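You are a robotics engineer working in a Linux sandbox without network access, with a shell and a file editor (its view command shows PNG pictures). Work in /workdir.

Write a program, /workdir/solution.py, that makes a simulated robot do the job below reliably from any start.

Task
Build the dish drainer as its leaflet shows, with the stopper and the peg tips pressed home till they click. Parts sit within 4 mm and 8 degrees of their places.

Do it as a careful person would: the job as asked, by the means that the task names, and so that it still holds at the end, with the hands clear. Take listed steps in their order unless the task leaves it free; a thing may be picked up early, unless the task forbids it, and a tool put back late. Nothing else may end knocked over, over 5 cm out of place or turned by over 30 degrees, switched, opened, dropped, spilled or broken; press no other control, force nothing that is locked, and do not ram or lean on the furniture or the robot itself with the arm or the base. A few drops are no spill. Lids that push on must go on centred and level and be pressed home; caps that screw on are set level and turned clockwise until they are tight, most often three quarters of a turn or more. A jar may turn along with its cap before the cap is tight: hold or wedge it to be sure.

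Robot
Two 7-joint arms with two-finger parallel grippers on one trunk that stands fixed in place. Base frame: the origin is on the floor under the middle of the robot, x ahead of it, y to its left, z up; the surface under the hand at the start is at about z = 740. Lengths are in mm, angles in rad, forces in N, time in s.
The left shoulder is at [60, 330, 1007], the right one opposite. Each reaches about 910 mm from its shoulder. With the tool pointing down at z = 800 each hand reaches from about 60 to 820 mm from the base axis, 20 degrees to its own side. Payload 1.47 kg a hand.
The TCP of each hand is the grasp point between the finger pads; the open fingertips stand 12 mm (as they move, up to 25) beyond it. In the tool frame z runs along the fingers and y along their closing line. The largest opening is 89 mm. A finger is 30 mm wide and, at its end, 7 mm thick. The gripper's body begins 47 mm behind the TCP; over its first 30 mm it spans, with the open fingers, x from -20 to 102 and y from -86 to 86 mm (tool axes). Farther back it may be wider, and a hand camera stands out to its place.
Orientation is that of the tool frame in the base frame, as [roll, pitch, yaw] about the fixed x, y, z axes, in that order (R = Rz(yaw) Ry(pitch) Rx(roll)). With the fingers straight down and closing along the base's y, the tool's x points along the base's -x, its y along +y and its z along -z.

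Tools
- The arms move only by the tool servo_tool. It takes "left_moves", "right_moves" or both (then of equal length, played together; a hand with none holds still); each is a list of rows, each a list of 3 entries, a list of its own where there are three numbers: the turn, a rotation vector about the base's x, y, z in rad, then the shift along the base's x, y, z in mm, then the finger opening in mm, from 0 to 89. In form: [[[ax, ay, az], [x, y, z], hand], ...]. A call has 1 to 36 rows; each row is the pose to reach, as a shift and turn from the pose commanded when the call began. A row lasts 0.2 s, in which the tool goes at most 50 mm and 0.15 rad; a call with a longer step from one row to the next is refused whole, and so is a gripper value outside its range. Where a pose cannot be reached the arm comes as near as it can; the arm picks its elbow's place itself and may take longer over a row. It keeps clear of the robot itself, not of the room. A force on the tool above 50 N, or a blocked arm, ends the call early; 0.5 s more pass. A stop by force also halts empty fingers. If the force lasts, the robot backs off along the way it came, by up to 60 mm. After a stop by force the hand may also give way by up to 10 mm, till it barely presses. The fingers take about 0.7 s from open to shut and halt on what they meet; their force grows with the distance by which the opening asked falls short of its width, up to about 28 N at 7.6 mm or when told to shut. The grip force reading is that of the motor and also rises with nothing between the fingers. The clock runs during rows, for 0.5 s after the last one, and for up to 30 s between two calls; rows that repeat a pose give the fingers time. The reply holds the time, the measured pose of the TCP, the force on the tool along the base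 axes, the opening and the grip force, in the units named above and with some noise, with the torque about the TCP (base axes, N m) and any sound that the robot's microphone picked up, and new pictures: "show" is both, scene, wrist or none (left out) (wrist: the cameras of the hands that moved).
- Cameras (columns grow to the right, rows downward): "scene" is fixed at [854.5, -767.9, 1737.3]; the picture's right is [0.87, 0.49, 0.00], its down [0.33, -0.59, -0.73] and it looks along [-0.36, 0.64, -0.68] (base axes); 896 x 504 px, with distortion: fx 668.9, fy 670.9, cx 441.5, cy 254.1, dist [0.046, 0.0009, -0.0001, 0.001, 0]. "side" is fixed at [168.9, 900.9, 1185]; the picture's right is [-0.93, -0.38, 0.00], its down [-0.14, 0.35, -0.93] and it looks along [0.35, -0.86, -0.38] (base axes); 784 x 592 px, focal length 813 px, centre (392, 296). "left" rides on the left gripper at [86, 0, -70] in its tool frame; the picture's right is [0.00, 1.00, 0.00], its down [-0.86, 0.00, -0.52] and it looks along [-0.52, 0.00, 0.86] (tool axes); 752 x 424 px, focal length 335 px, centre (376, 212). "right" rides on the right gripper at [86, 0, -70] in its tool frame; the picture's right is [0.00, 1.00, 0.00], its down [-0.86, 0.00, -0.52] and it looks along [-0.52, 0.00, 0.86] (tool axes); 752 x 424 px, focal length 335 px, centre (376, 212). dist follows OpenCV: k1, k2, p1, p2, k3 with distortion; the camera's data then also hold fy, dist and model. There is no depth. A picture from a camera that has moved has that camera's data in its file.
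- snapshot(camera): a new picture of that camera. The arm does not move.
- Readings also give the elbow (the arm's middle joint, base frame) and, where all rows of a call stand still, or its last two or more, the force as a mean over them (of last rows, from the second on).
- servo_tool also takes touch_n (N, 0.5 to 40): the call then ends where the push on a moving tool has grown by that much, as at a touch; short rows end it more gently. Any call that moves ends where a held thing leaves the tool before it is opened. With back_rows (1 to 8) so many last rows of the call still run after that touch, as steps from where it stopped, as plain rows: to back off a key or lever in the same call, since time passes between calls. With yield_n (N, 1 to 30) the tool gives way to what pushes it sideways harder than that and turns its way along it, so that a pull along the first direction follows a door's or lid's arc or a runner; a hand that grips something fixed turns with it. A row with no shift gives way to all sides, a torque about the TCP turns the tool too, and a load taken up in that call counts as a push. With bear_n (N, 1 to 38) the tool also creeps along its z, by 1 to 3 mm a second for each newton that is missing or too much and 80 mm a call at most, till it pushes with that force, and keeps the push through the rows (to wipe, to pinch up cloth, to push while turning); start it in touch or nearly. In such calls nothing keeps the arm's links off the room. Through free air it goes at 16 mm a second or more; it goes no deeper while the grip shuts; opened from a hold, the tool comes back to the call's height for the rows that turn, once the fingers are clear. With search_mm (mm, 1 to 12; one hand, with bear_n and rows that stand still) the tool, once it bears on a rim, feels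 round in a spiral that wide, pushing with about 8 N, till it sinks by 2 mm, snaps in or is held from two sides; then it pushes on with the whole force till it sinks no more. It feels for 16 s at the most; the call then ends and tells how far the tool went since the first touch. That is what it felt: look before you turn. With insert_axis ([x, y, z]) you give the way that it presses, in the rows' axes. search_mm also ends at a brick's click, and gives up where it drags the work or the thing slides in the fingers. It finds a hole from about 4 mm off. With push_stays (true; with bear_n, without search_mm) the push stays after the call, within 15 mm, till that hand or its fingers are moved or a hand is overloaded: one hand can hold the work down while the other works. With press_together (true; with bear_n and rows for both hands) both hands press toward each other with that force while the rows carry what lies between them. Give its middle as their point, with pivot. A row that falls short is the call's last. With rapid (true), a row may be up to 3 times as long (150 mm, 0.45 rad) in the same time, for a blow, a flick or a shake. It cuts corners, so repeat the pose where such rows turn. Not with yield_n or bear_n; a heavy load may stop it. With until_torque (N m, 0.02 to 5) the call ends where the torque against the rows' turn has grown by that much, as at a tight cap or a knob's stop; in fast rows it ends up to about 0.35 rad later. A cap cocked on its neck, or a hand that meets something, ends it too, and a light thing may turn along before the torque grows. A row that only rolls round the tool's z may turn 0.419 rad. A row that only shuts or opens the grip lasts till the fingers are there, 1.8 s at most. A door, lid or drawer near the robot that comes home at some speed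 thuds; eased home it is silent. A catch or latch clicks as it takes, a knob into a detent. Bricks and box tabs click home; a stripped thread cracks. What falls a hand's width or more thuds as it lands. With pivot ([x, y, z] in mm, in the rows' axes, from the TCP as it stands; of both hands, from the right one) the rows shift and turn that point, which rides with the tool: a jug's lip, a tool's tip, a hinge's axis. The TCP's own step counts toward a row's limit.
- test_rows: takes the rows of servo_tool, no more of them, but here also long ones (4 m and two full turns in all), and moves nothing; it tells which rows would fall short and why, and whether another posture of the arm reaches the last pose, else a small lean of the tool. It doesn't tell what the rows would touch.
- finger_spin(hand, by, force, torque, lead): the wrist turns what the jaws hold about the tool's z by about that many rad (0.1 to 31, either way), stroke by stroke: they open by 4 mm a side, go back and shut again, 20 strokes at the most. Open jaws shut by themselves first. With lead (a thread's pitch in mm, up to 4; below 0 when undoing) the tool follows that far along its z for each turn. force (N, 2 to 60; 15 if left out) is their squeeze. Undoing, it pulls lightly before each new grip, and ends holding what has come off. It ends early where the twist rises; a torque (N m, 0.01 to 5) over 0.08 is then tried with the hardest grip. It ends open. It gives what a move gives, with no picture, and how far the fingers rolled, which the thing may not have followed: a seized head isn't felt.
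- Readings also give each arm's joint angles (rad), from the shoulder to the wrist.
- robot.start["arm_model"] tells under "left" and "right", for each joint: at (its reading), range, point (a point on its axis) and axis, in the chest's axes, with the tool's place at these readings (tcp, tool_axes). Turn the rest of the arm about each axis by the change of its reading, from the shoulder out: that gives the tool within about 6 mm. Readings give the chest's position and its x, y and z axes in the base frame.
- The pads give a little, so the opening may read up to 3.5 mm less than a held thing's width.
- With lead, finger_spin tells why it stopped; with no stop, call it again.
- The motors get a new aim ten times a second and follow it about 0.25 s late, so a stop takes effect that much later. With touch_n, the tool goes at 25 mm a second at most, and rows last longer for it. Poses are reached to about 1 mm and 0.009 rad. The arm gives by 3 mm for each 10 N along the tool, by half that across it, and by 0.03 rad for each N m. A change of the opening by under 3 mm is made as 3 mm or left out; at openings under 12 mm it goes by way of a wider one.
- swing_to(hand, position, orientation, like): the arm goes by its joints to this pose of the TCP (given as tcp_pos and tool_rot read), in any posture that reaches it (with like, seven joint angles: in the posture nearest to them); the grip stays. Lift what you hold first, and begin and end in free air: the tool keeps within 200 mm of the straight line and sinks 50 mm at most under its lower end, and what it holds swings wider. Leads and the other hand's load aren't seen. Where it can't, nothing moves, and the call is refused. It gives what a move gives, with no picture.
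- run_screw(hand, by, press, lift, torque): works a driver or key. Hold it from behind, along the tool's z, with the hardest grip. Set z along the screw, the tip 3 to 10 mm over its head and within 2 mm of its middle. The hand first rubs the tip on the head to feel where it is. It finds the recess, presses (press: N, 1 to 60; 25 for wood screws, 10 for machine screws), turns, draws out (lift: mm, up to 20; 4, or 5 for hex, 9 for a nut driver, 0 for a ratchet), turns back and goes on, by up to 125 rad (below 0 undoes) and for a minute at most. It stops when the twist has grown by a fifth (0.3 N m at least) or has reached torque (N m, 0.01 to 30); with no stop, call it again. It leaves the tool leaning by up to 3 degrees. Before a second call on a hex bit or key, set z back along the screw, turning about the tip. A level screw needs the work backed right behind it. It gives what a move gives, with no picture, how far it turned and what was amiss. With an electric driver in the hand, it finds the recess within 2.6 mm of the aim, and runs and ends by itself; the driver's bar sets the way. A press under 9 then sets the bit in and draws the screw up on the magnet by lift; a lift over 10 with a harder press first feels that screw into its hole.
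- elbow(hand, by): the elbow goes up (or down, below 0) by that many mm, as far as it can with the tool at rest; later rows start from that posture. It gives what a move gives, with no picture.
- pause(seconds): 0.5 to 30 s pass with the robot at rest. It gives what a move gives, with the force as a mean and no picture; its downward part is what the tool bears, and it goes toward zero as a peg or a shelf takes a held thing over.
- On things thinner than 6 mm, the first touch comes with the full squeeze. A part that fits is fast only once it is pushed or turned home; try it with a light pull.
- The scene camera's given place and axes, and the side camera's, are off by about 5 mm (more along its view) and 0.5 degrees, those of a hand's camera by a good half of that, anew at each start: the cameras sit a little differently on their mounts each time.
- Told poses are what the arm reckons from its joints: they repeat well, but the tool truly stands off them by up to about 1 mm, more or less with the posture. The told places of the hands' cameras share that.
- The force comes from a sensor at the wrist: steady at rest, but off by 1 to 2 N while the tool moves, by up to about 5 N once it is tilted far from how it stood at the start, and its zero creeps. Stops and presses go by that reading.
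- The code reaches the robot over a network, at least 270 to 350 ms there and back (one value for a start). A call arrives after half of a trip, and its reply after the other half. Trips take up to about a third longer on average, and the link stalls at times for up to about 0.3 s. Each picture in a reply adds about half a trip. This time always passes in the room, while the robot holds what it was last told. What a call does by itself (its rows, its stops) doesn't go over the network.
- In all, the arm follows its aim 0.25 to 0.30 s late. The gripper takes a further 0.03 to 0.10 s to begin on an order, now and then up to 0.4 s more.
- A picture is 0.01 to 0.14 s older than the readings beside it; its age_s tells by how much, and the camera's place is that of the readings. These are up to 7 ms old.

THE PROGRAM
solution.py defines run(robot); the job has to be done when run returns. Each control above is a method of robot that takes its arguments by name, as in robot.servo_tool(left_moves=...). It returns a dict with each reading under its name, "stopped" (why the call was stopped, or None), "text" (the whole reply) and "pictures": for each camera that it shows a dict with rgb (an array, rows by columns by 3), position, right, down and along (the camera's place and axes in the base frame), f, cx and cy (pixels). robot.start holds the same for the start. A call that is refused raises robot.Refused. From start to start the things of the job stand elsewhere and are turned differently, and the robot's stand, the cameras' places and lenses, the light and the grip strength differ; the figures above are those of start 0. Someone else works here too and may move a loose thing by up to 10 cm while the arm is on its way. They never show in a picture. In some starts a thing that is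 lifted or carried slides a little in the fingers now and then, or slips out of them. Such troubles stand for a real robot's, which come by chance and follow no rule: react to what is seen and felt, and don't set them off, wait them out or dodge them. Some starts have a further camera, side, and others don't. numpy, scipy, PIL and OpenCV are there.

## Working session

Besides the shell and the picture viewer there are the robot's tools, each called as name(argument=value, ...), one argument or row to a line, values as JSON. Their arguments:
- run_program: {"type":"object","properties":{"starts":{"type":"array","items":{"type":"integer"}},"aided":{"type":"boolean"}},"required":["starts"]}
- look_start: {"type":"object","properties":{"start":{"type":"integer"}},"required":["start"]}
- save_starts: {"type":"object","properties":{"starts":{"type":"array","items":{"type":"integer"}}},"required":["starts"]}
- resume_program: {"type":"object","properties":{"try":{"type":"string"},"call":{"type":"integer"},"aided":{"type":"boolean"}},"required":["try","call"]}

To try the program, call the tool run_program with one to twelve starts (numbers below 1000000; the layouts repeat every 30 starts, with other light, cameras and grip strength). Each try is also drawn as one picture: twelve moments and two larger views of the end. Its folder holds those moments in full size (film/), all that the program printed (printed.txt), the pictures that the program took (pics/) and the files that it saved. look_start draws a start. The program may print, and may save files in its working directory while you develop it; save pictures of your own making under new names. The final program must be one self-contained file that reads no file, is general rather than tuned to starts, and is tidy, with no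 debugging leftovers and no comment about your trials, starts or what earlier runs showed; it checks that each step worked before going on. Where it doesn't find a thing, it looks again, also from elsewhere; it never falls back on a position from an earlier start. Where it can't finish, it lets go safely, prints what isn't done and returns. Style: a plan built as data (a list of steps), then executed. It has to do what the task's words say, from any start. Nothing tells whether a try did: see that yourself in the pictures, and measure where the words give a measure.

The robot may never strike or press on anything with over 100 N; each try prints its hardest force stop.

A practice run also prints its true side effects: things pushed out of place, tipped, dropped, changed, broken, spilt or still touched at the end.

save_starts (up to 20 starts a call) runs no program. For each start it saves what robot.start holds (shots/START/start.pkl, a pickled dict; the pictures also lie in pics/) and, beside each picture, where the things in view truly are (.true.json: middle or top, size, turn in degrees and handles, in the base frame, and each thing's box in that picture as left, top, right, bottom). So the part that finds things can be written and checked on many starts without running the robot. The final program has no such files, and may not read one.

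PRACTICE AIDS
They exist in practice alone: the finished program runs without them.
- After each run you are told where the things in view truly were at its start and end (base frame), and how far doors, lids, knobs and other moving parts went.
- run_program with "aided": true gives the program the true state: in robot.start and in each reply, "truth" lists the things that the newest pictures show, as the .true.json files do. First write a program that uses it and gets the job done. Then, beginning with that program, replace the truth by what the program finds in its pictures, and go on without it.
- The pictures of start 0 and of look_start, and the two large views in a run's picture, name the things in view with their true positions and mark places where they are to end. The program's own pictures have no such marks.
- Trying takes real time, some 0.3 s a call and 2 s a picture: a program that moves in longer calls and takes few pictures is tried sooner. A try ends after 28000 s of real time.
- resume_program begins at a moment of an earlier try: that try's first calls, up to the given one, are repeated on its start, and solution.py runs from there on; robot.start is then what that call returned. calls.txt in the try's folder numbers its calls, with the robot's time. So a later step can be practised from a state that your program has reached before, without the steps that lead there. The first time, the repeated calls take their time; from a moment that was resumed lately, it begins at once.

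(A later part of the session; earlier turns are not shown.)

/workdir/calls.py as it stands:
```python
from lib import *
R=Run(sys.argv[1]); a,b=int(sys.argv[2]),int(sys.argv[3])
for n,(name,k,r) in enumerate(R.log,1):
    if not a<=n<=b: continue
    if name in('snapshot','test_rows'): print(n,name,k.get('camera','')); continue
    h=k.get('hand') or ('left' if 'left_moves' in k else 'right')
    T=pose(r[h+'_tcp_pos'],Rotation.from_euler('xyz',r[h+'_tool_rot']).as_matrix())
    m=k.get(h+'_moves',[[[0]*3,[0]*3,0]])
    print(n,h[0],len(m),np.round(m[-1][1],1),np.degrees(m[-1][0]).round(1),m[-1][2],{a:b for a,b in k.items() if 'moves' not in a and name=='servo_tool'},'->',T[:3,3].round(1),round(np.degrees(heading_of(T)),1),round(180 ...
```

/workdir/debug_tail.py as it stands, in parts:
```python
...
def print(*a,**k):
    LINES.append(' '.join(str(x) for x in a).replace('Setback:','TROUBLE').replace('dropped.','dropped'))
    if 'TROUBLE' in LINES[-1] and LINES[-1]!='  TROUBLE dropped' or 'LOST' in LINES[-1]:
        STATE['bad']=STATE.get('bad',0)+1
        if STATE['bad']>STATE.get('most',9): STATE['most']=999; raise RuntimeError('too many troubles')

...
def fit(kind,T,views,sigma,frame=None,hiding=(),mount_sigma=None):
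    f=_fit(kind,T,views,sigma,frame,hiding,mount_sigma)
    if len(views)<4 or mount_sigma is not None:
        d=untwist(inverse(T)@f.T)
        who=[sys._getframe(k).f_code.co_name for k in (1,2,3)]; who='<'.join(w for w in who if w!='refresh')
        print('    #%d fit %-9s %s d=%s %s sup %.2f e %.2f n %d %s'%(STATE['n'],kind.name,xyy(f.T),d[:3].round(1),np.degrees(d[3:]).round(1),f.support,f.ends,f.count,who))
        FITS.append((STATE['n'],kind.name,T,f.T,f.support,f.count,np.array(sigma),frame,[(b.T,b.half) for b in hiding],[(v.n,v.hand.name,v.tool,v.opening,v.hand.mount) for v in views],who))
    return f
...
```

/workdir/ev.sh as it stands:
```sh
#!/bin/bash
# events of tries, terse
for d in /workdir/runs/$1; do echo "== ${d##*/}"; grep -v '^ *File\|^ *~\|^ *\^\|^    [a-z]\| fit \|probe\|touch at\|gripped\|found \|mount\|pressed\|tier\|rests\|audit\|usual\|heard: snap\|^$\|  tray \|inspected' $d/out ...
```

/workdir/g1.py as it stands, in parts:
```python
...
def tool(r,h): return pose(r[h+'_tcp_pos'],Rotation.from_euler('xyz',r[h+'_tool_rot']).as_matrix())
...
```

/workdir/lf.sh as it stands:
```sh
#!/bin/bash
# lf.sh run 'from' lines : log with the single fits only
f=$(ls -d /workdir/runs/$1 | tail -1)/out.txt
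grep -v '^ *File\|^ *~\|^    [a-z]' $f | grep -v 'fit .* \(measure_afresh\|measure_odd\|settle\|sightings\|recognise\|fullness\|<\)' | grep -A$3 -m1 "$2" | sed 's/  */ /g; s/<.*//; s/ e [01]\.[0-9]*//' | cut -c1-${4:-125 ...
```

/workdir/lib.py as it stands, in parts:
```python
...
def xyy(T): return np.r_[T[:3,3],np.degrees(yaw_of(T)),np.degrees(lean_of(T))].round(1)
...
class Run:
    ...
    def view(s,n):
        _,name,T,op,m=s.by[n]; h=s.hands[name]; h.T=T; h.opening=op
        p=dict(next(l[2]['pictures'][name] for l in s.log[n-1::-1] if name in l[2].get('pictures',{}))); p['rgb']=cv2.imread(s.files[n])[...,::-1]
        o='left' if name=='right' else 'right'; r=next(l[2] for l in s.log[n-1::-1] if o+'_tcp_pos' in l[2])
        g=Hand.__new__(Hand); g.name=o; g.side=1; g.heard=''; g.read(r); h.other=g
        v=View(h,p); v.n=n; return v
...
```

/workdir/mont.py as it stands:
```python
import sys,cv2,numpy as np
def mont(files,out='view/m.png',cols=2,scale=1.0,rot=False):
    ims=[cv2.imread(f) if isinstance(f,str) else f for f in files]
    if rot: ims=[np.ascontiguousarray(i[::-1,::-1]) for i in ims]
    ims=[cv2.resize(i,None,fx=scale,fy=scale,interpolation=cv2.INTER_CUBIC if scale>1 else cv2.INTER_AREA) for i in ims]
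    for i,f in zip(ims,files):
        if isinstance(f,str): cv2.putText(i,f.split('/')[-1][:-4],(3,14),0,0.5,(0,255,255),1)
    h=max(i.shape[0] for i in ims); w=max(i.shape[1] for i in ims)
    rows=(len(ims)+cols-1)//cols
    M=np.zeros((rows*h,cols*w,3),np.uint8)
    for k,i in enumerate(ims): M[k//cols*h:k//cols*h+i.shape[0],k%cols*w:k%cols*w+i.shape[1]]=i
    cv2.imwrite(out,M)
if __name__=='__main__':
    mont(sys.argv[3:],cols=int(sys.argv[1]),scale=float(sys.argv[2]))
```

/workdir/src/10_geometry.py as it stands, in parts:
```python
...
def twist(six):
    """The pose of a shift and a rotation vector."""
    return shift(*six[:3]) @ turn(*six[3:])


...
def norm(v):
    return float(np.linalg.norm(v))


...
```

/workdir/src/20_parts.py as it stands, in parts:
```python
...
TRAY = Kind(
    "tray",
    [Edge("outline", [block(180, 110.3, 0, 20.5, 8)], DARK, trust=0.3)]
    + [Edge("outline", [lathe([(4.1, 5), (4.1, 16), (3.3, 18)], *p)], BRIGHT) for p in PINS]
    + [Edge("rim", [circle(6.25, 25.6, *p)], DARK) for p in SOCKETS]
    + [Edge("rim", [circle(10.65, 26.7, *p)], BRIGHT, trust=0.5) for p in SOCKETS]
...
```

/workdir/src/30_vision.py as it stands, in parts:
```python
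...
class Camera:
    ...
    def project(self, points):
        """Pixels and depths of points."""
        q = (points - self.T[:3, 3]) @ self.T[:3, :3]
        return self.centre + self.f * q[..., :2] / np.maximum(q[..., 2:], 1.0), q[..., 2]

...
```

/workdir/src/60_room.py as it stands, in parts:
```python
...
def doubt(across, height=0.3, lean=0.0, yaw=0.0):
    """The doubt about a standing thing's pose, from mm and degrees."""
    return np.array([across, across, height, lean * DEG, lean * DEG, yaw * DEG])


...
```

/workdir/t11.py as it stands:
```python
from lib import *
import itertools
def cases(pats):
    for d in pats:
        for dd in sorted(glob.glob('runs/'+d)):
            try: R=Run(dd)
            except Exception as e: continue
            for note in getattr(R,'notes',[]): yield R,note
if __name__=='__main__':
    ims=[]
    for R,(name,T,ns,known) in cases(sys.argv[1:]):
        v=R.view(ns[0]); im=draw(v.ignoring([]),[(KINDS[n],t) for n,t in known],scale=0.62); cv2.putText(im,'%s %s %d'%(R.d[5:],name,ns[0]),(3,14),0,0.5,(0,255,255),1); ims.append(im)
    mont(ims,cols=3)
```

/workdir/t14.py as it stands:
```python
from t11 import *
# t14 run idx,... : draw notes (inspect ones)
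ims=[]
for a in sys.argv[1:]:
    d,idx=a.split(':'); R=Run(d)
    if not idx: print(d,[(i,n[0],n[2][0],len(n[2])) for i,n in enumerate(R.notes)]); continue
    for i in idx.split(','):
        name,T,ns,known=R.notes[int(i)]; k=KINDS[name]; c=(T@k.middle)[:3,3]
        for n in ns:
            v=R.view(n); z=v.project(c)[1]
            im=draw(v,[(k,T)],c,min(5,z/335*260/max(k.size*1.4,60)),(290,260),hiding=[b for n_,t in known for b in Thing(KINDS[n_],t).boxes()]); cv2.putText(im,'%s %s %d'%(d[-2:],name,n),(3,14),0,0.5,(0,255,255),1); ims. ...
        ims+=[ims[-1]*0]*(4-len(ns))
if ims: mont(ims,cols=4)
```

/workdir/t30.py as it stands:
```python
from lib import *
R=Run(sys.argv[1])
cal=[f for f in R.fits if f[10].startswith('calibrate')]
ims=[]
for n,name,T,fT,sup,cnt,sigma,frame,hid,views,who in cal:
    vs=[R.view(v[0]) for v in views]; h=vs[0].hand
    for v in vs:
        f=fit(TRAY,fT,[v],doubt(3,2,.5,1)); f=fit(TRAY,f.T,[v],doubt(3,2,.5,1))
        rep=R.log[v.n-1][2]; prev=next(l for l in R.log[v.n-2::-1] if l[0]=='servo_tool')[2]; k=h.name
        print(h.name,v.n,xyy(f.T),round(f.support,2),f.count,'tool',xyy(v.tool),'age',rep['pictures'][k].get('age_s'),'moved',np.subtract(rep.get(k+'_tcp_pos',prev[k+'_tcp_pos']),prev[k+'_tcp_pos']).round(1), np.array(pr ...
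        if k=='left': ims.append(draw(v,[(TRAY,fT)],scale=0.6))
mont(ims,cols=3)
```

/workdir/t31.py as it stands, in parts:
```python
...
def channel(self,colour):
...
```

```bash
cd /workdir; ./ev.sh '041*' 90 2000; ./lf.sh '041*39' '^tip 3' 16 150; cat runs/041*39/out.txt | grep 'fit tip.*confirm' | tail -8 | sed 's/  */ /g' | cut -c1-130
```

```text
== 041_start39
stopper| af| #101  the held thing left the tool| TROUBLE the right hand was stopped| FOUND stopper [ 407.3 -126.4 758.1 89.7 90. ] None|stopper| pick right RELAY [ 394.2 -414.1 747.5 165.3 45. ] [ -20.9 -0.1 9.6 -179.6 105. ] 31.5 0 p| FOUND stopper [ 385.6 -412.2 753.9 122.3 47.6] None|stopper| pick right RELAY [ 394.2 -414.1 742.1 132.5 15. ] [ -20.5 -13. 29. -147.6 135. ] 19.0 -14| FOUND stopper [ 393.9 -414.3 752.9 -150.5 0. ] None|stopper|ra1| #369  the held thing left the tool| TROUBLE the rail does not come free.| FOUND rail [267.7 8.9 750.1 -84.9 0. ] None|ra1|ra2|ho1|ho2|ho3|ho4|ho5| af|ho6|cutlery holder| af|di1| af|di2|pe1|pe2|pe3| af|ti1|ti2| TROUBLE the tip is not where it was.| FOUND tip [300.5 -87.7 750.4 -57.2 0. ] None|ti2|ti3| #960  the held thing left the tool| #960 heard: thud| TROUBLE the right hand was stopped| FOUND tip [ 412.8 -132.4 753.9 34.5 90. ] None|ti3| pick right PUSH [ -3. -19. 0.] [-20.1 23.3 -12.7 89.8 90. ] 46.4 79 pass| FOUND tip [ 411.6 -145.7 755.1 34.4 90. ] None|ti3| TROUBLE there is no tip that can be taken.| FOUND tip [ 411.6 -145.7 755. 35.8 90. ] None|ti3| TROUBLE there is no tip that can be taken.| FOUND tip [ 411.6 -145.7 754.8 36. 90. ] None|ti3| TROUBLE there is no tip that can be taken.| FOUND tip [ 411.7 -145.6 755.5 -145.4 90. ] None|ti3| pick right PUSH [ 3. 19. 0.] [-29.2 -27.3 34.2 96.8 90. ] 74.2 -10 pass| FOUND tip [ 411.5 -145.6 754.8 34.9 90. ] None|ti3|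 TROUBLE there is no tip that can be taken.| FOUND tip [ 411.5 -145.9 754.2 35.8 90. ] None|ti3| TROUBLE there is no tip that can be taken.| FOUND tip [ 411.5 -145.8 754.6 36. 90. ] None|ti3| TROUBLE there is no tip that can be taken.|cpu 292.3 calls 1451|

== 041_start41
stopper|ra1|ra2| #146 TEST right hand  the arm would meet the robot's body| #147 TEST right hand  the arm would meet the robot's body| #148 TEST right hand  the arm would meet the robot's body| af|ho1|ho2|ho3|ho4|ho5|ho6|cutlery holder|di1| #360 TEST left hand  the arm would meet the other arm| af|di2| #394 TEST left hand  the arm would meet the other arm| af|pe1|pe2|pe3|ti1|ti2|ti3|The dish drainer is built.|cpu 87.7 calls 579|

== 041_start42
stopper|ra1|ra2|ho1|ho2|ho3|ho4|ho5| af|ho6|cutlery holder| af|di1| af|di2|pe1|pe2|pe3|ti1|ti2|ti3|The dish drainer is built.|cpu 99.8 calls 567|

== 041_start43
stopper| af|ra1| af| af| af|ra2| af|ho1|ho2|ho3|ho4|ho5|ho6|cutlery holder| af|di1|di2|pe1|pe2|pe3|ti1| #689  the held thing left the tool| TROUBLE the left hand was stopped| #691 heard: thud, thud| TROUBLE the tip is nowhere to be seen.|ti1| TROUBLE the tip is not where it was.| FOUND tip [ 303.2 -297.5 749.2 45.1 68.2] None|ti1|ti2| pick left RELAY [259.1 -9. 740.4 124.2 0. ] [-14. 0.9 29.4 176.3 150. ] 18.0 -145 pass| TROUBLE the tip is nowhere to be seen.|ti2| TROUBLE there is no tip that can be taken.| TROUBLE the tip is nowhere to be seen.|ti3| TROUBLE there is no tip that can be taken.| TROUBLE the tip is nowhere to be seen.|ti2| TROUBLE there is no tip that can be taken.| TROUBLE the tip is nowhere to be seen.|cpu 646.2 calls 1890|

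== 041_start44
stopper| af|ra1|ra2| af|ho1|ho2|ho3|ho4|ho5|ho6|cutlery holder| af|di1|di2|pe1|pe2|pe3|ti1|ti2|ti3|The dish drainer is built.|cpu 109.0 calls 593|

== 041_start45
stopper|ra1| TROUBLE the fingers met something.| FOUND rail [399.9 147.4 749.8 95.2 2.4] None|ra1|ra2|ho1|ho2|ho3|ho4|ho5|ho6|cutlery holder|di1| af|di2| #436  the held thing left the tool| TROUBLE the divider does not come free.| FOUND divider [ 638.8 -373.7 799.2 90.2 1.8] peg block|di2| af|pe1|pe2|pe3|ti1|ti2|ti3|The dish drainer is built.|cpu 126.2 calls 682|

tip 3 on its peg
 pick right usual [ 0. 0. 28. 0. 180.] 0.4 15 
 #952 fit tip [ 402.5 -225.8 740.3 15. 0. ] d=[ 0.1 0.2 -0.1] [-0. 0. 0.] sup 0.81 n 45 confirm
 #955 fit tip [ 402.4 -225.2 740.2 15. 0. ] d=[ 0.1 0.6 -0. ] [-0. -0. -0.] sup 0.43 n 68 confirm
 gripped 15.0 [1.4 1. 2.8]
 #960 STOP: stopped in row 5 (right hand): the held thing left the tool; the commanded pose is now the measured one
 #960 heard: thud
 TROUBLE the right hand was stopped on its way.
 tray [503.2 15.5 739.7 -89.9 0.1] 0.78 2443
 tier 12 [ 413.4 -132.2 755.6 95.2 91.6] 0.84 79
 inspected [ 412.9 -132.3 754.4 122.1 94.9] 0.86 113 flat 0.86
 FOUND tip [ 412.8 -132.4 753.9 34.5 90. ] None
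tip 3 on its peg
 pick right PUSH [ -3. -19. 0.] [-20.1 23.3 -12.7 89.8 90. ] 46.4 79 pass
 #1028 fit tip [ 406.8 -123.7 753.9 34.5 90. ] d=[0. 0. 0.] [0. 0. 0.] sup 0.00 n 0 confirm
 tray [503.2 15.7 740. -89.9 0.1] 0.76 2429
 inspected [ 411.7 -145.7 755.5 122.1 96.1] 0.83 104 flat 0.82
 #844 fit tip [ 346.5 -110.9 740.1 60. 0. ] d=[-0.4 0.4 -0.1] [-0. 0. 0.] sup 0.92 e 0.90 n 45 confirm<approach
 #847 fit tip [ 346. -111.8 740.1 60. 0. ] d=[-1.1 -0. 0. ] [-0. -0. -0.] sup 0.04 e 0.04 n 68 confirm<pick
 #926 fit tip [301.3 -87.6 739.8 -57.2 0. ] d=[ 0.3 0.7 -0.1] [-0. 0. -0.] sup 0.91 e 0.95 n 45 confirm<approach
 #929 fit tip [301.1 -87.7 739.6 -57.2 0. ] d=[-0. -0.2 -0.2] [-0. 0. 0.] sup 0.81 e 0.89 n 69 confirm<pick
 #952 fit tip [ 402.5 -225.8 740.3 15. 0. ] d=[ 0.1 0.2 -0.1] [-0. 0. 0.] sup 0.81 e 0.76 n 45 confirm<approach
 #955 fit tip [ 402.4 -225.2 740.2 15. 0. ] d=[ 0.1 0.6 -0. ] [-0. -0. -0.] sup 0.43 e 0.50 n 68 confirm<pick
 #1028 fit tip [ 406.8 -123.7 753.9 34.5 90. ] d=[0. 0. 0.] [0. 0. 0.] sup 0.00 e 0.00 n 0 confirm<approach
 #1280 fit tip [ 405.8 -137.4 755.5 -144.7 90. ] d=[ 0. -0.2 0.4] [-0.7 -0.1 0. ] sup 0.84 e 0.88 n 45 confirm<approach
```

```bash
cd /workdir; cat src/65_choice.py
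```

```text
# ---------------------------------------------------------------- which hand takes a part, and how

@dataclass
class Handling:
    """How a hand takes a part: pick and place are its like poses at either end.

    place is None if the part is to be passed on; meeting is the other hand's pose if it comes from there.
    A part that lies badly is only set down again, at the pose rest, or only pushed along by the shift way.
    """
    cost: float
    hand: Hand
    grasp: Grasp
    pick: np.ndarray
    place: np.ndarray = None
    meeting: np.ndarray = None
    rest: np.ndarray = None
    way: np.ndarray = None


def by_cost(option):
    return option.cost


class Planner:
    """Chooses the grasps that bring a part to its goal."""
    LIMIT = 40.0

    def __init__(self, room, hands, thing, goal, entry):
        self.room, self.hands, self.thing, self.kind = room, hands, thing, thing.kind
        self.goal, self.entry, self.cloud = level(goal), entry, room.cloud(thing)

    def best_turn(self, hand, grasp, T, turns, lift, limit):
        """The cheapest of a part's like poses for this grasp, and its cost."""
        best = limit, None
        jaws = Box.between((-PAD_HALF, -grasp.opening / 2, -20), (PAD_HALF, grasp.opening / 2, fingertip(grasp.width) - 3))
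        options = [(self.room.strain(hand, T @ half @ grasp.tool, lift), half) for half in turns]
        for cost, half in sorted(options, key=lambda option: option[0]):
            if cost >= best[0]:
                break
            tools = [raised(T @ half @ grasp.tool, up) for up in (0, lift / 2, lift)]
            tools += [] if grasp.usual else [T @ half @ grasp.backed(by) for by in (20, 40, 60)]
            gap = min(hand.clearance(tool, grasp.opening, self.cloud, () if grasp.usual else [jaws]) for tool in tools)
            cost += 12 / min(gap, 12) - 1 if gap > 1 else 12 - gap
            if gap > (-2.5 if grasp.usual else 0.3) and cost < best[0]:
                best = cost, half
        return best

    def placing(self, hand, grasp, limit):
        """The cost of putting the part down with this grasp, and its turn there."""
        more = 0
        if not grasp.usual:
            tilt = tilt_of(grasp.tool)
            more = 2 * slant(tilt) + 10 * abs(grasp.tool[2, 1])
            if not -46 < tilt < 76:
                return limit, None
        lift = max(self.entry + 25, self.kind.lift(grasp))
        cost, place = self.best_turn(hand, grasp, self.goal, self.kind.turns(), lift, limit - more)
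        return more + cost, place

    def first(self):
        """The best way to take the part from where it is."""
        usual = self.thing.stands() and self.usual_pick()
        options = [usual] if usual else [self.odd_pick(), self.standing_up(), self.pushing()]
        return min(filter(None, options), key=by_cost, default=None)

    def usual_pick(self):
        best, limit = None, self.LIMIT
        for grasp, hand in product(sorted(self.kind.grasps, key=by_cost), self.hands):
            cost, pick = self.best_turn(hand, grasp, level(self.thing.T), self.kind.turns(), self.kind.lift(grasp), limit - grasp.cost)
            more, place = (0, None) if pick is None else self.placing(hand, grasp, limit - grasp.cost - cost)
            if place is not None:
                limit = grasp.cost + cost + more
                best = Handling(limit, hand, grasp, pick, place)
        return best

    @cached_property
    def odd_picks(self):
        picks = []
        for grasp, hand in product(self.kind.odd_grasps(self.thing.T), self.hands):
            cost, pick = self.best_turn(hand, grasp, self.thing.T, [pose()], self.kind.lift(grasp), self.LIMIT)
            if pick is not None:
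                picks.append(Handling(grasp.cost + cost, hand, grasp, pick))
        return sorted(picks, key=by_cost)

    def odd_pick(self):
        best, limit, passings = None, 2 * self.LIMIT, 0
        for option in self.odd_picks:
            more, place = self.placing(option.hand, option.grasp, limit - option.cost)
            if place is not None:
                limit = option.cost + more
                best = replace(option, cost=limit, place=place)
            if not self.kind.small and option.cost + 3 < limit and passings < 20:
                passings += 1
                for onward in self.passes(option.hand, option.grasp, limit - option.cost)[:1]:
                    limit = option.cost + onward.cost
                    best = replace(option, cost=limit)
        return best

    def standing_up(self):
        """The best way to set a small part down on a free berth, as upright as the wrist allows."""
        kind, options = self.kind, []
        for option, tilt in product(self.odd_picks if kind.small else [], range(-45, 61, 15)):
            tool, grasp = turn(y=-tilt * DEG) @ FINGERS_DOWN, option.grasp
            T = tool @ inverse(grasp.tool)
            floor = min(kind.bottom(T), lowest(finger_boxes(grasp.width), tool), lowest(body_boxes(grasp.opening), tool) - 6)
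            cost = option.cost + 10 + slant(tilt) / 3 + lean_of(T) / DEG / 5 + (kind.bottom(T) - floor) / 2
            options.append(replace(option, cost=cost, rest=shift(*-T[:2, 3], -floor) @ T))
        for option in sorted(options, key=by_cost):
            rests = [upright(*berth, option.hand.facing(berth) + spin * DEG) @ option.rest
                     for berth in self.room.berths for spin in (0, 45, -45)]
            rests = [rest for rest in rests if np.linalg.norm(self.cloud - rest[:3, 3], axis=1).min() > 35]
            cost, rest = self.best_turn(option.hand, option.grasp, pose(), rests, 40, 8)
            if rest is not None:
                return replace(option, cost=option.cost + cost, rest=rest)
        return None

    def slides(self):
        """For each way in which the part is free to slide: what that gains in room for the fingers, its heading and how far."""
        T, kind, middle = self.thing.T, self.kind, self.thing.middle()
        own, berths = apply(T, kind.skin[::1 + len(kind.skin) // 200]), np.array(self.room.berths)
        boxes = [Box(box.T, np.maximum(box.half, 3)) for box in self.room.boxes(self.thing)
                 if box.distance(own).min() < 130 and box.skin(999)[:, 2].max() > kind.bottom(T) + 3]
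        fingers = [apply(T @ grasp.tool, oblong(PAD_HALF, grasp.opening / 2 + 5, fingertip(grasp.width) - 3))
                   for grasp in kind.odd_grasps(T, tilts=[0], depths=[0], spares=[13])] or [own]

        def gaps(points):
            return np.min([np.full(points.shape[:-1], 20.0)] + [box.distance(points) for box in boxes], axis=0)

        def room(way):
            return gaps(fingers + way).min(axis=1).max() + gaps(own + way).mean() / 4

        axis, clear, found = max(T[:3, :3].T, key=lambda axis: norm(axis[:2])), own[gaps(own) > -0.5], []
        for heading in math.atan2(axis[1], axis[0]) + np.arange(16) * math.pi / 8:
            ahead, options = turn(z=heading)[:3, 0], []
            for far in range(5, 101, 5):
                if (gaps(clear + far * ahead) < -1.5).any() or middle[0] + far * ahead[0] < min(middle[0] - 5, berths[:, 0].min()):
                    break
                inward = far * ahead @ unit(berths.mean(axis=0) - middle)
                options.append((room(far * ahead) - room(0 * ahead) + inward / 80 - far / 40, heading, far))
            found += sorted(options[2:])[-1:]
        return sorted(found, reverse=True)

    def pushing(self):
        """The best way to push a part that lies too close to other things into the open, with the fingers nearly shut."""
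        thing, kind, opening = self.thing, self.kind, 6
        own = apply(thing.T, kind.skin)
        heights = np.arange(kind.bottom(thing.T) + 0.5, own[:, 2].max() - 2, 4)
        for gain, heading, far in [] if thing.host or (thing.stands() and kind.height > 30) else self.slides():
            frame = upright(*thing.middle()[:2], 0, heading)
            behind = min(x for x, y, _ in apply(inverse(frame), own) if abs(y) < 16) - 19
            way, options = (far + 4) * frame[:3, 0], []
            for height, quarter, hand in product(heights, range(4), self.hands):
                tool = frame @ upright(behind, 0, height + fingertip(opening), quarter * math.pi / 2) @ FINGERS_DOWN
                cost = max(self.room.strain(hand, shift(*share * way) @ tool, 40) for share in (0, 1)) + (height - heights[0]) / 4
                options.append(Handling(cost, hand, Grasp(inverse(thing.T) @ tool, opening, opening, 0, usual=False), pose(), way=way))
            for option in sorted((option for option in options if option.cost < self.LIMIT), key=by_cost):
                tool, hand = thing.T @ option.grasp.tool, option.hand
                tools = (raised(shift(*share * way) @ tool, up) for share, up in product(np.linspace(0, 1, 5), (0, 40)))
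                if hand.clearance(tool, opening, own) > 1 and all(hand.clearance(T, opening, self.cloud) > 0.3 for T in tools):
                    return replace(option, cost=option.cost + (60 if gain < 4 else 45 if kind.small else 20) + 10 * thing.pushes)
        return None

    @cached_property
    def takings(self):
        """The grasps with which a hand may take the part over: to put it down, or to pass it back."""
        kind, options = self.kind, []
        likes = kind.turns()[::1 if kind.folds else 3]
        likes += [like @ kind.flip for like in likes if kind.reversible]
        for hand, grasp in product(self.hands, kind.grasps):
            cost, place = self.placing(hand, grasp, self.LIMIT)
            options += [Handling(grasp.cost + cost, hand, grasp, like, place) for like in likes if place is not None]
        for hand, side in product(self.hands, (1, -1)):
            lying = shift(z=2 * TABLE_Z) @ turn(x=side * math.pi / 2)
            options += [Handling(grasp.cost + 8, hand, grasp, pose()) for grasp in kind.odd_grasps(lying, (0, 30, -30), [6], [13])]
        return sorted(options, key=by_cost)

    def passes(self, giver, hold, limit, last=False):
        """Ways for the other hand to take over from this grasp, the cheapest first."""
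        found = []
        body = np.vstack([box.skin(12) for box in finger_boxes(hold.opening) + body_boxes(hold.opening)])
        for option in self.takings:
            if option.hand is giver or option.cost >= limit or (last and option.place is None):
                continue
            boxes = finger_boxes(option.grasp.opening) + body_boxes(option.grasp.opening)
            points = apply(inverse(option.pick @ option.grasp.tool) @ hold.tool, body)
            gap = min(box.distance(points).min() for box in boxes)
            if gap < 10:
                continue
            cost, meeting = self.meeting(giver, hold.tool, option.pick @ option.grasp.tool)
            cost += option.cost + 60 / min(gap, 40)
            if option.place is None and cost < limit:
                cost += min([back.cost for back in self.passes(option.hand, option.grasp, limit - cost, last=True)], default=math.inf)
            if cost < limit:
                found.append(replace(option, cost=cost, meeting=meeting))
                limit = min(limit, cost + 2)
        return sorted(found, key=by_cost)

    def lowered(self, handling, held):
        """The giver's pose for a meeting, as near over the table as there is room for."""
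        taker, grasp = handling.hand, handling.grasp
        for drop in (150, 120, 90, 60, 30):
            giving = raised(handling.meeting, -drop)
            tools = [(taker.other, giving)] + [(taker, giving @ held @ handling.pick @ grasp.backed(by)) for by in (0, 60)]
            load = [box.moved(held) for box in self.kind.solids]
            if (lowest(load, giving) > TABLE_Z + 50 and taker.other.clearance(giving, 0, self.cloud, load) > 25
                    and all(self.room.strain(hand, tool, 0) < 6 and hand.clearance(tool, 60, self.cloud) > 25
                            and lowest(body_boxes(60), tool) > TABLE_Z + 60 for hand, tool in tools)):
                return giving
        return handling.meeting

    def meeting(self, giver, giving, taking):
        """The easiest pose before the chest for a hand that gives a part, and its cost; the grasps are in the part's frame."""
        angle, normal = math.acos(np.clip(giving[:3, 2] @ taking[:3, 2], -1, 1)), np.cross(giving[:3, 2], taking[:3, 2])
        normal = unit(normal + 1e-4 * giving[:3, 1])
        between = pose((giving[:3, 3] + taking[:3, 3]) / 2, np.c_[normal, np.cross(giving[:3, 2], normal), giving[:3, 2]])
        facing = turn(z=(1 - giver.side) * math.pi / 2) @ FINGERS_DOWN
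        best = math.inf, None
        for yaw, forward, share in product((0, -30, 30), (0, 25, 50), (1 / 2, 1 / 3, 2 / 3)):
            part = (upright(giver.shoulder[0] + 380, 0, giver.shoulder[2], yaw * DEG) @ turn(y=-forward * DEG)
                    @ facing @ turn(x=-share * angle) @ inverse(between))
            tools = (giver, part @ giving), (giver.other, part @ taking)
            cost = sum(self.room.strain(hand, tool, 0) + 3 * tool[2, 1] ** 4 + max(0, -tool[2, 0]) for hand, tool in tools)
            if cost < best[0]:
                best = cost, part @ giving
        return best
```

```bash
cd /workdir; grep 'found tip' runs/041*43/out.txt; ./lf.sh '041*43' '^tip 1' 75 150 | grep -v 'tier.* 0.[0-3][0-9]* [0-9]*$' | head -70; python3 calls.py '041*43' 686 692; python3 t14.py '041*43:' '041*39:'
```

```text
  found tip [596.2 -60.  740.2  -0.    0. ]
  found tip [ 232.8 -173.4  740.    -0.     0. ]
  found tip [ 258.1 -218.9  740.     0.     0. ]
tip 1 on its peg
 pick left usual [ 0. 0. 28. 0. 180.] 1.5 -75 
 #681 fit tip [ 232.7 -174.3 739.9 -75. 0. ] d=[ 0.9 -0.4 -0.1] [ 0. 0. -0.] sup 0.86 n 45 confirm
 #684 fit tip [ 233.1 -174.3 739.9 -75. 0. ] d=[ 0.1 0.5 -0.1] [0. 0. 0.] sup 0.56 n 69 confirm
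 gripped 14.8 [-1.2 0.5 1.2]
 #689 STOP: stopped in row 11 (left hand): the held thing left the tool; the commanded pose is now the measured one
 TROUBLE the left hand was stopped on its way.
 #691 heard: thud, thud
 tray [452.2 113.7 741.1 -89.7 0.1] 0.68 2282
 tier 11 [ 274.4 -213.2 752.6 35. 62.6] 0.66 16
 tier 16 [ 274.4 -213.2 752.6 35. 62.6] 0.66 16
 tier 16 [ 274.4 -213.2 752.6 35. 62.6] 0.66 16
 tier 16 [ 274.4 -213.2 752.6 35. 62.6] 0.66 16
 tier 16 [ 301.9 -198.9 782.4 21.4 55.4] 0.61 22
 inspected [ 301.9 -199.2 782.4 -0. 46.6] 0.01 76 flat 0.01
 TROUBLE the tip is nowhere to be seen.
tip 1 on its peg
 pick left usual [ 0. 0. 28. 0. 180.] 2.0 -75 
 #880 fit tip [ 258.3 -219.7 740. -75. 0. ] d=[-2.2 -3.9 -0. ] [ 0. 0. -0.] sup 0.75 n 45 confirm
 #883 fit tip [ 263.6 -216.9 740. -75. 0. ] d=[-1.3 5.9 0. ] [-0. -0. 0.] sup 0.16 n 69 confirm
 TROUBLE the tip is not where it was.
 tray [452. 113.5 741.5 -89.6 0.1] 0.68 2277
 tier 8 [ 306. -296.2 749.2 85.4 56.7] 0.63 85
 tier 16 [ 306. -296.2 749.2 85.4 56.7] 0.63 85
 tier 16 [ 306. -296.2 749.2 85.4 56.7] 0.63 85
 tier 16 [ 306. -296.2 749.2 85.4 56.7] 0.63 85
 tier 16 [ 302.6 -300.5 745. 0.1 2.8] 0.7 79
 inspected [ 303.2 -297.7 749.3 28. 67.8] 0.58 74 flat 0.48
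 tier 10 [ 300.9 -300. 745.5 0.2 131.7] 0.54 88
 tier 16 [ 300.9 -300. 745.5 0.2 131.7] 0.54 88
 tier 16 [ 300.9 -300. 745.5 0.2 131.7] 0.54 88
 tier 16 [ 300.9 -300. 745.5 0.2 131.7] 0.54 88
 tier 16 [ 300.9 -300. 745.5 0.2 131.7] 0.54 88
 inspected [ 303.2 -297.5 749.2 45.1 68.2] 0.62 73 flat 0.47
 FOUND tip [ 303.2 -297.5 749.2 45.1 68.2] None
tip 1 on its peg
 pick left usual [ 0. 0. 28. 0. 180.] 1.1 -30 
 #1023 fit tip [596.3 -60.6 740.3 -30. 0. ] d=[ 0.6 -0.4 -0.1] [-0. 0. -0.] sup 0.96 n 45 confirm
 #1026 fit tip [596.2 -60.8 740.2 -30. 0. ] d=[ 0. -0.2 -0.1] [-0. 0. 0.] sup 0.67 n 69 confirm
 gripped 14.8 [-0.4 0.6 1.2]
 #1032 fit tray [452.2 113.3 741.4 -89.7 0.1] d=[ 0.7 0.5 -0. ] [-0. -0. -0.1] sup 0.68 n 772 follow_tray
686 l 9 [ 0.  0. 34.] [0. 0. 0.] 6.0 {'touch_n': 15} -> [ 233.4 -174.5  801.6] -75.2 0.1 op 14.8 F [-0.9, 0.7, 0.3] M [-0.11, -0.14, 0.0]  
687 test_rows 
688 l 5 [  0.   0. 111.] [ 0. -0.  0.] 6.0 {} -> [ 233.1 -174.9  912.7] -75.2 0.2 op 14.8 F [-0.6, 0.3, 0.1] M [-0.05, -0.11, 0.0]  
689 l 16 [277. 214.   0.] [ 0.2 -0.7 75.6] 6.0 {} -> [445.3 -11.1 913. ] -17.0 0.4 op 6.4 F [-0.5, -0.3, 1.1] M [0.04, -0.09, -0.02]  stopped in row 11 
690 l 4 [0. 0. 0.] [0. 0. 0.] 6.0 {} -> [445.3 -10.9 912.8] -17.1 0.5 op 6.4 F [-0.5, 0.4, 0.4] M [-0.05, -0.09, -0.01]  
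691 l 4 [0. 0. 0.] [0. 0. 0.] 32.0 {} -> [445.3 -10.9 912.8] -17.1 0.5 op 31.6 F [-0.5, 0.3, 0.2] M [-0.05, -0.09, -0.01] thud, thud 
692 l 3 [ 0.  0. 34.] [0. 0. 0.] 32.0 {} -> [444.8 -11.2 946.6] -17.1 0.5 op 31.6 F [-0.4, 0.2, 0.4] M [-0.04, -0.07, -0.01]  
041*43 [(0, 'tip', 716, 4), (1, 'tip', 740, 4), (2, 'tip', 763, 4), (3, 'tip', 786, 4), (4, 'tip', 804, 4), (5, 'tip', 823, 4), (6, 'tip', 842, 4), (7, 'tip', 861, 4), (8, 'tip', 911, 4), (9, 'tip', 931, 4), (10, 'tip', 956, 4), (11, 'tip', 980, 4), (12, 'tip', 999, 4), (13, 'tip', 1085, 4), (14, 'tip', 1105, 4), (15, 'tip', 1128, 4), (16, 'tip', 1152, 4), (17, 'tip', 1177, 4), (18, 'tip', 1196, 4), (19, 'tip', 1215, 4), (20, 'tip', 1234, 4), (21, 'tip', 1253, 4), (22, 'tip', 1291, 4), (23, 'tip', 1310, 4), (24, 'tip', 1331, 4), (25, 'tip', 1355, 4), (26, 'tip', 1380, 4), (27, 'tip', 1399, 4), (28, 'tip', 1418, 4), (29, 'tip', 1437, 4), (30, 'tip', 1456, 4), (31, 'tip', 1494, 4), (32, 'tip', 1513, 4), (33, 'tip', 1535, 4), (34, 'tip', 1559, 4), (35, 'tip', 1585, 4), (36, 'tip', 1604, 4), (37, 'tip', 1622, 4), (38, 'tip', 1641, 4), (39, 'tip', 1660, 4), (40, 'tip', 1716, 4), (41, 'tip', 1735, 4), (42, 'tip', 1757, 4), (43, 'tip', 1781, 4), (44, 'tip', 1803, 4), (45, 'tip', 1822, 4), (46, 'tip', 1841, 4), (47, 'tip', 1859, 4), (48, 'tip', 1878, 4)]
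041*39 [(0, 'stopper', 130, 4), (1, 'stopper', 149, 4), (2, 'stopper', 215, 4), (3, 'stopper', 234, 4), (4, 'stopper', 297, 4), (5, 'stopper', 316, 4), (6, 'rail', 395, 4), (7, 'rail', 415, 4), (8, 'tip', 875, 4), (9, 'tip', 895, 4), (10, 'tip', 990, 4), (11, 'tip', 1009, 4), (12, 'tip', 1059, 4), (13, 'tip', 1077, 4), (14, 'tip', 1114, 4), (15, 'tip', 1132, 4), (16, 'tip', 1170, 4), (17, 'tip', 1188, 4), (18, 'tip', 1225, 4), (19, 'tip', 1243, 4), (20, 'tip', 1312, 4), (21, 'tip', 1330, 4), (22, 'tip', 1367, 4), (23, 'tip', 1385, 4), (24, 'tip', 1422, 4), (25, 'tip', 1440, 4)]
```

```bash
cd /workdir; python3 t14.py '041*43:9,13,14'; grep -A60 '^tip 2' runs/041*43/out.txt | grep -v ' fit .*\(settle\|recognise\|sightings\)' | head -24 | sed 's/  */ /g' | cut -c1-140
```

```text
tip 2 on its peg
 pick left RELAY [259.1 -9. 740.4 124.2 0. ] [-14. 0.9 29.4 176.3 150. ] 18.0 -145 pass
 #1048 fit tip [ 293.5 -300.7 745.3 44.9 68.2] d=[ 0.2 2.9 -0.1] [ 0.2 -0. -0.1] sup 0.41 e 0.42 n 47 confirm<approach
 #1051 fit tip [ 293.8 -300.4 745.3 45. 68.2] d=[0.4 3. 0.4] [ 0.1 -0. -0. ] sup 0.29 e 0.32 n 67 confirm<pick
 gripped 15.2 [-0.8 -0.1 2.5]
 tray [452. 113.5 741.4 -89.7 0.1] 0.7 2223
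 tier 8 [266.9 -14.8 746. 124.8 16.5] 0.62 69
 tier 16 [266. -16.3 743. -30.4 84.4] 0.63 87
 tier 16 [266.2 -16.8 742.4 178.4 94.1] 0.65 96
 tier 16 [266.2 -16.8 742.4 178.4 94.1] 0.65 96
 tier 16 [266.1 -16.7 743. 109.1 93.8] 0.65 95
 inspected [ 268.1 -14.9 745.7 -149.5 104.7] 0.45 121 flat 0.35
 tier 12 [261.7 -14.1 750.1 117.9 93.1] 0.88 71
 inspected [ 262.8 -18.1 746.1 -151.4 83.1] 0.44 135 flat 0.4
 tier 3 [259.1 -9.5 754.7 124.1 0.4] 0.0 0
 tier 7 [259.1 -9.5 754.7 124.1 0.4] 0.0 0
 tier 12 [259.1 -9.5 754.7 124.1 0.4] 0.0 0
 tier 12 [259.1 -9.5 754.7 124.1 0.4] 0.0 0
 tier 12 [259.1 -9.5 754.7 124.1 0.4] 0.0 0
 tier 3 [260. -13.2 756.1 124.9 19.9] 0.95 8
 tier 12 [260. -13.2 756.1 124.9 19.9] 0.95 8
 tier 12 [260. -13.2 756.1 124.9 19.9] 0.95 8
 tier 12 [260. -13.2 756.1 124.9 19.9] 0.95 8
 tier 12 [260. -13.2 756.1 124.9 19.9] 0.95 8
```

View /workdir/view/m.png

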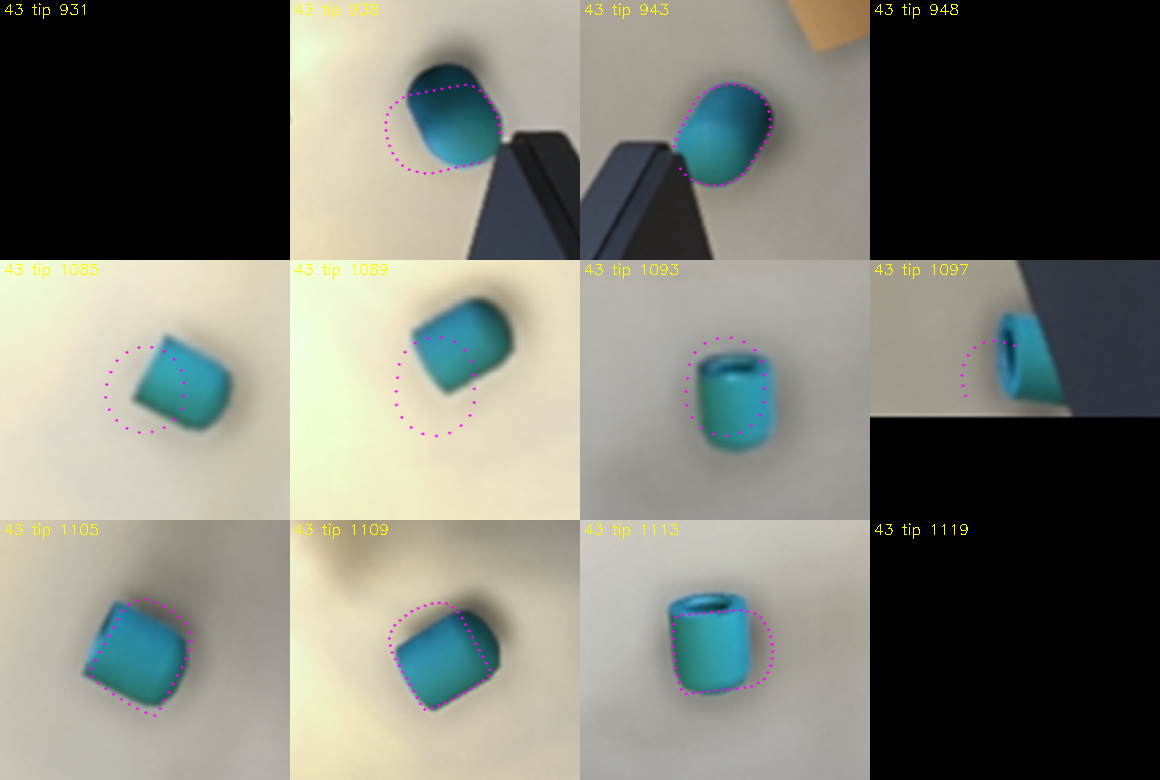

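```bash
cd /workdir; grep 'mount\|calibrate' runs/041*43/out.txt | cut -c1-140; cat > t32.py <<'E'
from lib import *
R=Run('041*43')
def blob(v,P):
    u=v.project(np.array(P))[0]; img=v.channel('teal')[0]; m=img>35
    lab,n=ndimage.label(m); cs=np.array(ndimage.center_of_mass(m,lab,range(1,n+1)))[:,::-1]+0.5; sz=ndimage.sum(m,lab,range(1,n+1)); cs=cs[sz>80]
    return cs[np.linalg.norm(cs-u,axis=1).argmin()]
P=np.array([262,-14,749.])
for n in (1085,1089,1093,1105,1109,1113,1128,1152):
    v=R.view(n); h=v.hand; c=blob(v,P); res=[]
    for m in (h.mount,R.views[0][4] if h.name==R.views[0][1] else next(x[4] for x in R.views if x[1]==h.name)):
        T=v.tool@m; d=T[:3,:3]@np.r_[(c-v.centre)/v.f,1]; X=T[:3,3]+d*(749-T[2,3])/d[2]; res.append((X-P)[:2].round(1))
    prev=next(l for l in R.log[v.n-2::-1] if l[0]=='servo_tool')[2]; k=h.name; pic=R.log[n-1][2]['pictures'][k]
    m0=next(x[4] for x in R.views if x[1]==h.name)
    print(n,h.name,*res,'tool',xyy(v.tool),'cam off',(pic['position']-(v.tool@m0)[:3,3]).round(1),np.array(prev[k+'_joint angles']).round(1),pic['age_s'])
E
python3 t32.py;  python3 t30.py '041*43' | cut -c1-150
```

```text
    #52 fit tray      [454.7 115.5 738.7 -89.7   0.2] d=[-7.2  2.4 -1.7] [0.1 0.2 0.2] sup 0.54 e 0.53 n 2815 calibrate<survey<_survey
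    #73 fit tray      [452.2 114.4 740.6 -90.    0.1] d=[ 1.2 -2.5  1.9] [-0.  -0.1 -0.3] sup 0.86 e 0.85 n 2844 calibrate<survey<_survey
  mount [-2.97 -0.88  3.06  0.12 -5.83 -5.96]
  mount [  2.65  -3.8    2.75   1.5  -12.38  -6.81]
1085 right [5.2 0.3] [ 3.9 -4.5] tool [262.4  -6.8 987.7  58.1 149. ] cam off [0.3 0.4 0.5] [ 0.3 -0.9  0.7  2.7  0.9  0.7 -0.6] 0.051
1089 right [ 6.1 -1.7] [ 1.4 -3.2] tool [318.2 -11.7 984.5  -1.7 172. ] cam off [0.6 0.3 0.4] [-0.4 -0.7  1.1  2.3  0.6  1.2  0.5] 0.024
1093 right [2.2 1.2] [ 5.8 -2.4] tool [231.4  42.9 984.1 118.  172.1] cam off [0.  0.2 0.2] [ 0.2 -0.4  0.8  2.3  0.4  1.1 -1.3] 0.04
1105 right [4.7 0.3] [ 1.4 -3.9] tool [297.7  33.1 880.1  56.6 149.1] cam off [0.4 0.3 0.5] [ 0.3 -0.2  0.9  2.7  0.9  0.1 -0.7] 0.025
1109 right [ 5.2 -3.5] [ 0.8 -2.9] tool [262.8 -16.  839.9  -3.5 172. ] cam off [0.3 0.6 0.6] [-0.3 -0.6  1.4  2.6  0.8  0.8  0.6] 0.042
1113 right [1.7 0.9] [ 3.3 -3.2] tool [266.7 -19.8 840.7 116.5 172.2] cam off [0.1 0.4 0.1] [ 0.1 -0.2  0.9  2.6  0.5  0.7 -1.5] 0.038
1128 left [-1.8  1.1] [-7.6 -1.1] tool [388.9  22.8 988.8 -42.3 149. ] cam off [0.5 1.1 0.2] [ 0.2 -0.5  0.6  2.6  0.5  0.5 -0.4] 0.035
1152 right [4.1 0.5] [ 0.3 -3.8] tool [295.1  41.  838.1  57.3 149.1] cam off [0.4 0.4 0.1] [ 0.3  0.   0.9  2.7  1.  -0.2 -0.8] 0.038
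right 40 [454.3 115.8 739.5 -89.9   0.3] 0.87 408 tool [392.  152.4 934.8 143.4 179.8] age 0.045 moved [0. 0. 0.] [ 0.4  0.5  0.7  1.6 -0.4  1.2 -1.3]
right 44 [454.7 115.9 739.  -89.7   0.5] 0.91 313 tool [448.   93.  938.9  78.3 154.9] age 0.051 moved [0. 0. 0.] [ 0.1  0.2  0.7  2.1  0.2  0.6 -0.8]
right 48 [454.9 115.6 738.9 -89.8   1.1] 0.87 538 tool [504.3  54.2 934.9 -46.8 179.9] age 0.037 moved [0. 0. 0.] [ 0.5  0.4  0.2  1.6 -0.1  1.2  1.6]
right 52 [452.  117.5 739.  -89.2   0.1] 0.9 494 tool [341.3  51.  931.7  27.7 125. ] age 0.034 moved [0. 0. 0.] [ 0.7 -0.2  0.3  2.6 -1.9  0.4  2.2]
right 23 [454.7 114.8 738.7 -89.6   0.7] 0.6 317 tool [ 389.1 -371.9 1035.8   -0.1  149.2] age 0.029 moved [0. 0. 0.] [-0.3 -1.   0.1  2.8  0.2  0.8 -
right 26 [457.7 112.9 738.3 -89.8   0.8] 0.81 470 tool [ 363.3 -149.  1035.4   -0.2  149. ] age 0.026 moved [0. 0. 0.] [-0.1 -1.   0.7  2.7  0.4  0.9 
right 29 [455.  110.1 737.5 -89.5   0.7] 0.83 124 tool [ 554.3 -128.8 1033.9   -0.2  128.8] age 0.025 moved [0. 0. 0.] [-0.8 -0.5  1.2  2.5  0.3  0.1 
right 32 [452.7 114.9 738.8 -89.6   0.3] 0.57 146 tool [ 554.6 -339.1 1032.6   -0.2  129.1] age 0.045 moved [0. 0. 0.] [-0.  -0.3  0.1  2.6  0.4 -0.  
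left 61 [452.4 114.4 740.4 -90.1   0.3] 0.86 562 tool [ 414.5   53.4  933.9 -123.5  179.9] age 0.044 moved [0. 0. 0.] [ 0.3 -0.   0.4  2.2  0.   1.  -
left 65 [452.1 114.3 740.4 -90.1   0.1] 0.9 498 tool [446.4 130.7 936.8 -58.3 154.9] age 0.027 moved [0. 0. 0.] [ 0.1 -0.3  0.3  2.5  0.6  0.6 -1.1]
left 69 [452.1 114.1 740.4 -90.    0.3] 0.86 310 tool [483.4 183.3 933.7  66.5 179.7] age 0.034 moved [0. 0. 0.] [-0.5 -0.   0.8  2.2  0.   1.   1.5]
left 73 [452.  114.7 740.8 -89.9   0.2] 0.91 292 tool [439.9  56.4 930.1  -8.6 124.8] age 0.04 moved [0. 0. 0.] [-0.6 -0.8  1.3  2.7 -0.7 -0.3  1.4]
left 9 [452.4 114.1 740.4 -90.    0.1] 0.87 413 tool [ 387.9  374.  1035.5    0.3  149.2] age 0.034 moved [0. 0. 0.] [-0.3 -1.   0.1  2.8  0.2  0.8 -0
left 12 [452.4 114.5 740.1 -90.1   0.2] 0.91 492 tool [ 363.1  151.  1035.9    0.   148.9] age 0.044 moved [0. 0. 0.] [-0.1 -1.   0.6  2.7  0.4  0.9  
left 15 [451.9 114.3 740.5 -90.    0.1] 0.89 130 tool [ 554.   130.8 1034.     0.2  129.2] age 0.03 moved [0. 0. 0.] [-0.7 -0.5  1.2  2.5  0.2  0.1  0
left 18 [451.7 114.9 741.5 -90.1   0.2] 0.89 150 tool [ 553.2  340.8 1033.1    0.2  129.2] age 0.027 moved [0. 0. 0.] [-0.  -0.4  0.1  2.6  0.3 -0.  -
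```

```bash
cd /workdir; cat > t33.py <<'E'
from lib import *
MS=np.array((3,3,3,.006,.006,.006))
for d in sys.argv[1:]:
  for dd in sorted(glob.glob('runs/'+d)):
    R=Run(dd); cal=[f for f in R.fits if f[10].startswith('calibrate')]
    for i,(n,name,T,fT,sup,cnt,sigma,frame,hid,views,who) in enumerate(cal):
        if sup>0.8: continue
        vs=[R.view(v[0]) for v in views]; h=vs[0].hand; m0=R.by[views[0][0]][4]; t=time.time()
        h.mount=m0; Tn=T; out=[]
        for k in range(3):
            f=fit(TRAY,Tn,vs,sigma,mount_sigma=MS); Tn=f.T; out.append(round(float(f.support),2))
        h.mount=m0; f=fit(TRAY,cal[1-i][3],vs,sigma,mount_sigma=MS); o=round(float(f.support),2)
        rnd=np.random.default_rng(0); ms=[]
        for k in range(5):
            h.mount=m0@twist(MS*rnd.standard_normal(6)); f=fit(TRAY,T,vs,sigma,mount_sigma=MS); ms.append(round(float(f.support),2))
        each=[]
        for v in vs:
            h.mount=m0; f=fit(TRAY,fT,[v],doubt(5,3,.5,1)); f=fit(TRAY,f.T,[v],doubt(3,2,.5,1)); each.append((f.support,f.count))
        each=np.array(each)
        print(dd[-2:],h.name,'ran',round(sup,2),'again',out,'other',o,'random',ms,'each',round(each[:,0]@each[:,1]/each[:,1].sum(),2),round(time.time()-t),flush=True)
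E
python3 t33.py '041*' '040*' '039*' '038*'
```

```text
39 right ran 0.78 again [0.78, 0.78, 0.78] other 0.78 random [0.78, 0.78, 0.78, 0.78, 0.78] each 0.8 5
42 right ran 0.79 again [0.79, 0.79, 0.79] other 0.79 random [0.79, 0.79, 0.79, 0.79, 0.79] each 0.82 6
43 right ran 0.54 again [0.54, 0.55, 0.55] other 0.54 random [0.54, 0.54, 0.53, 0.53, 0.54] each 0.82 5
45 right ran 0.77 again [0.77, 0.77, 0.77] other 0.77 random [0.77, 0.77, 0.77, 0.77, 0.77] each 0.79 6
38 right ran 0.72 again [0.72, 0.72, 0.72] other 0.72 random [0.72, 0.72, 0.72, 0.72, 0.72] each 0.73 6
39 right ran 0.76 again [0.76, 0.76, 0.76] other 0.76 random [0.76, 0.76, 0.76, 0.76, 0.76] each 0.8 6
40 left ran 0.76 again [0.76, 0.76, 0.76] other 0.76 random [0.76, 0.76, 0.76, 0.76, 0.76] each 0.94 6
41 left ran 0.79 again [0.79, 0.79, 0.79] other 0.79 random [0.79, 0.79, 0.79, 0.79, 0.79] each 0.93 5
30 right ran 0.78 again [0.78, 0.78, 0.78] other 0.78 random [0.78, 0.78, 0.78, 0.78, 0.78] each 0.8 5
31 right ran 0.71 again [0.71, 0.71, 0.71] other 0.71 random [0.71, 0.71, 0.71, 0.71, 0.71] each 0.75 5
35 right ran 0.79 again [0.79, 0.79, 0.79] other 0.79 random [0.79, 0.79, 0.79, 0.79, 0.79] each 0.82 5
51 right ran 0.78 again [0.78, 0.78, 0.78] other 0.78 random [0.78, 0.78, 0.77, 0.78, 0.77] each 0.81 5
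51 left ran 0.75 again [0.75, 0.75, 0.75] other 0.75 random [0.75, 0.75, 0.75, 0.75, 0.75] each 0.76 5
```

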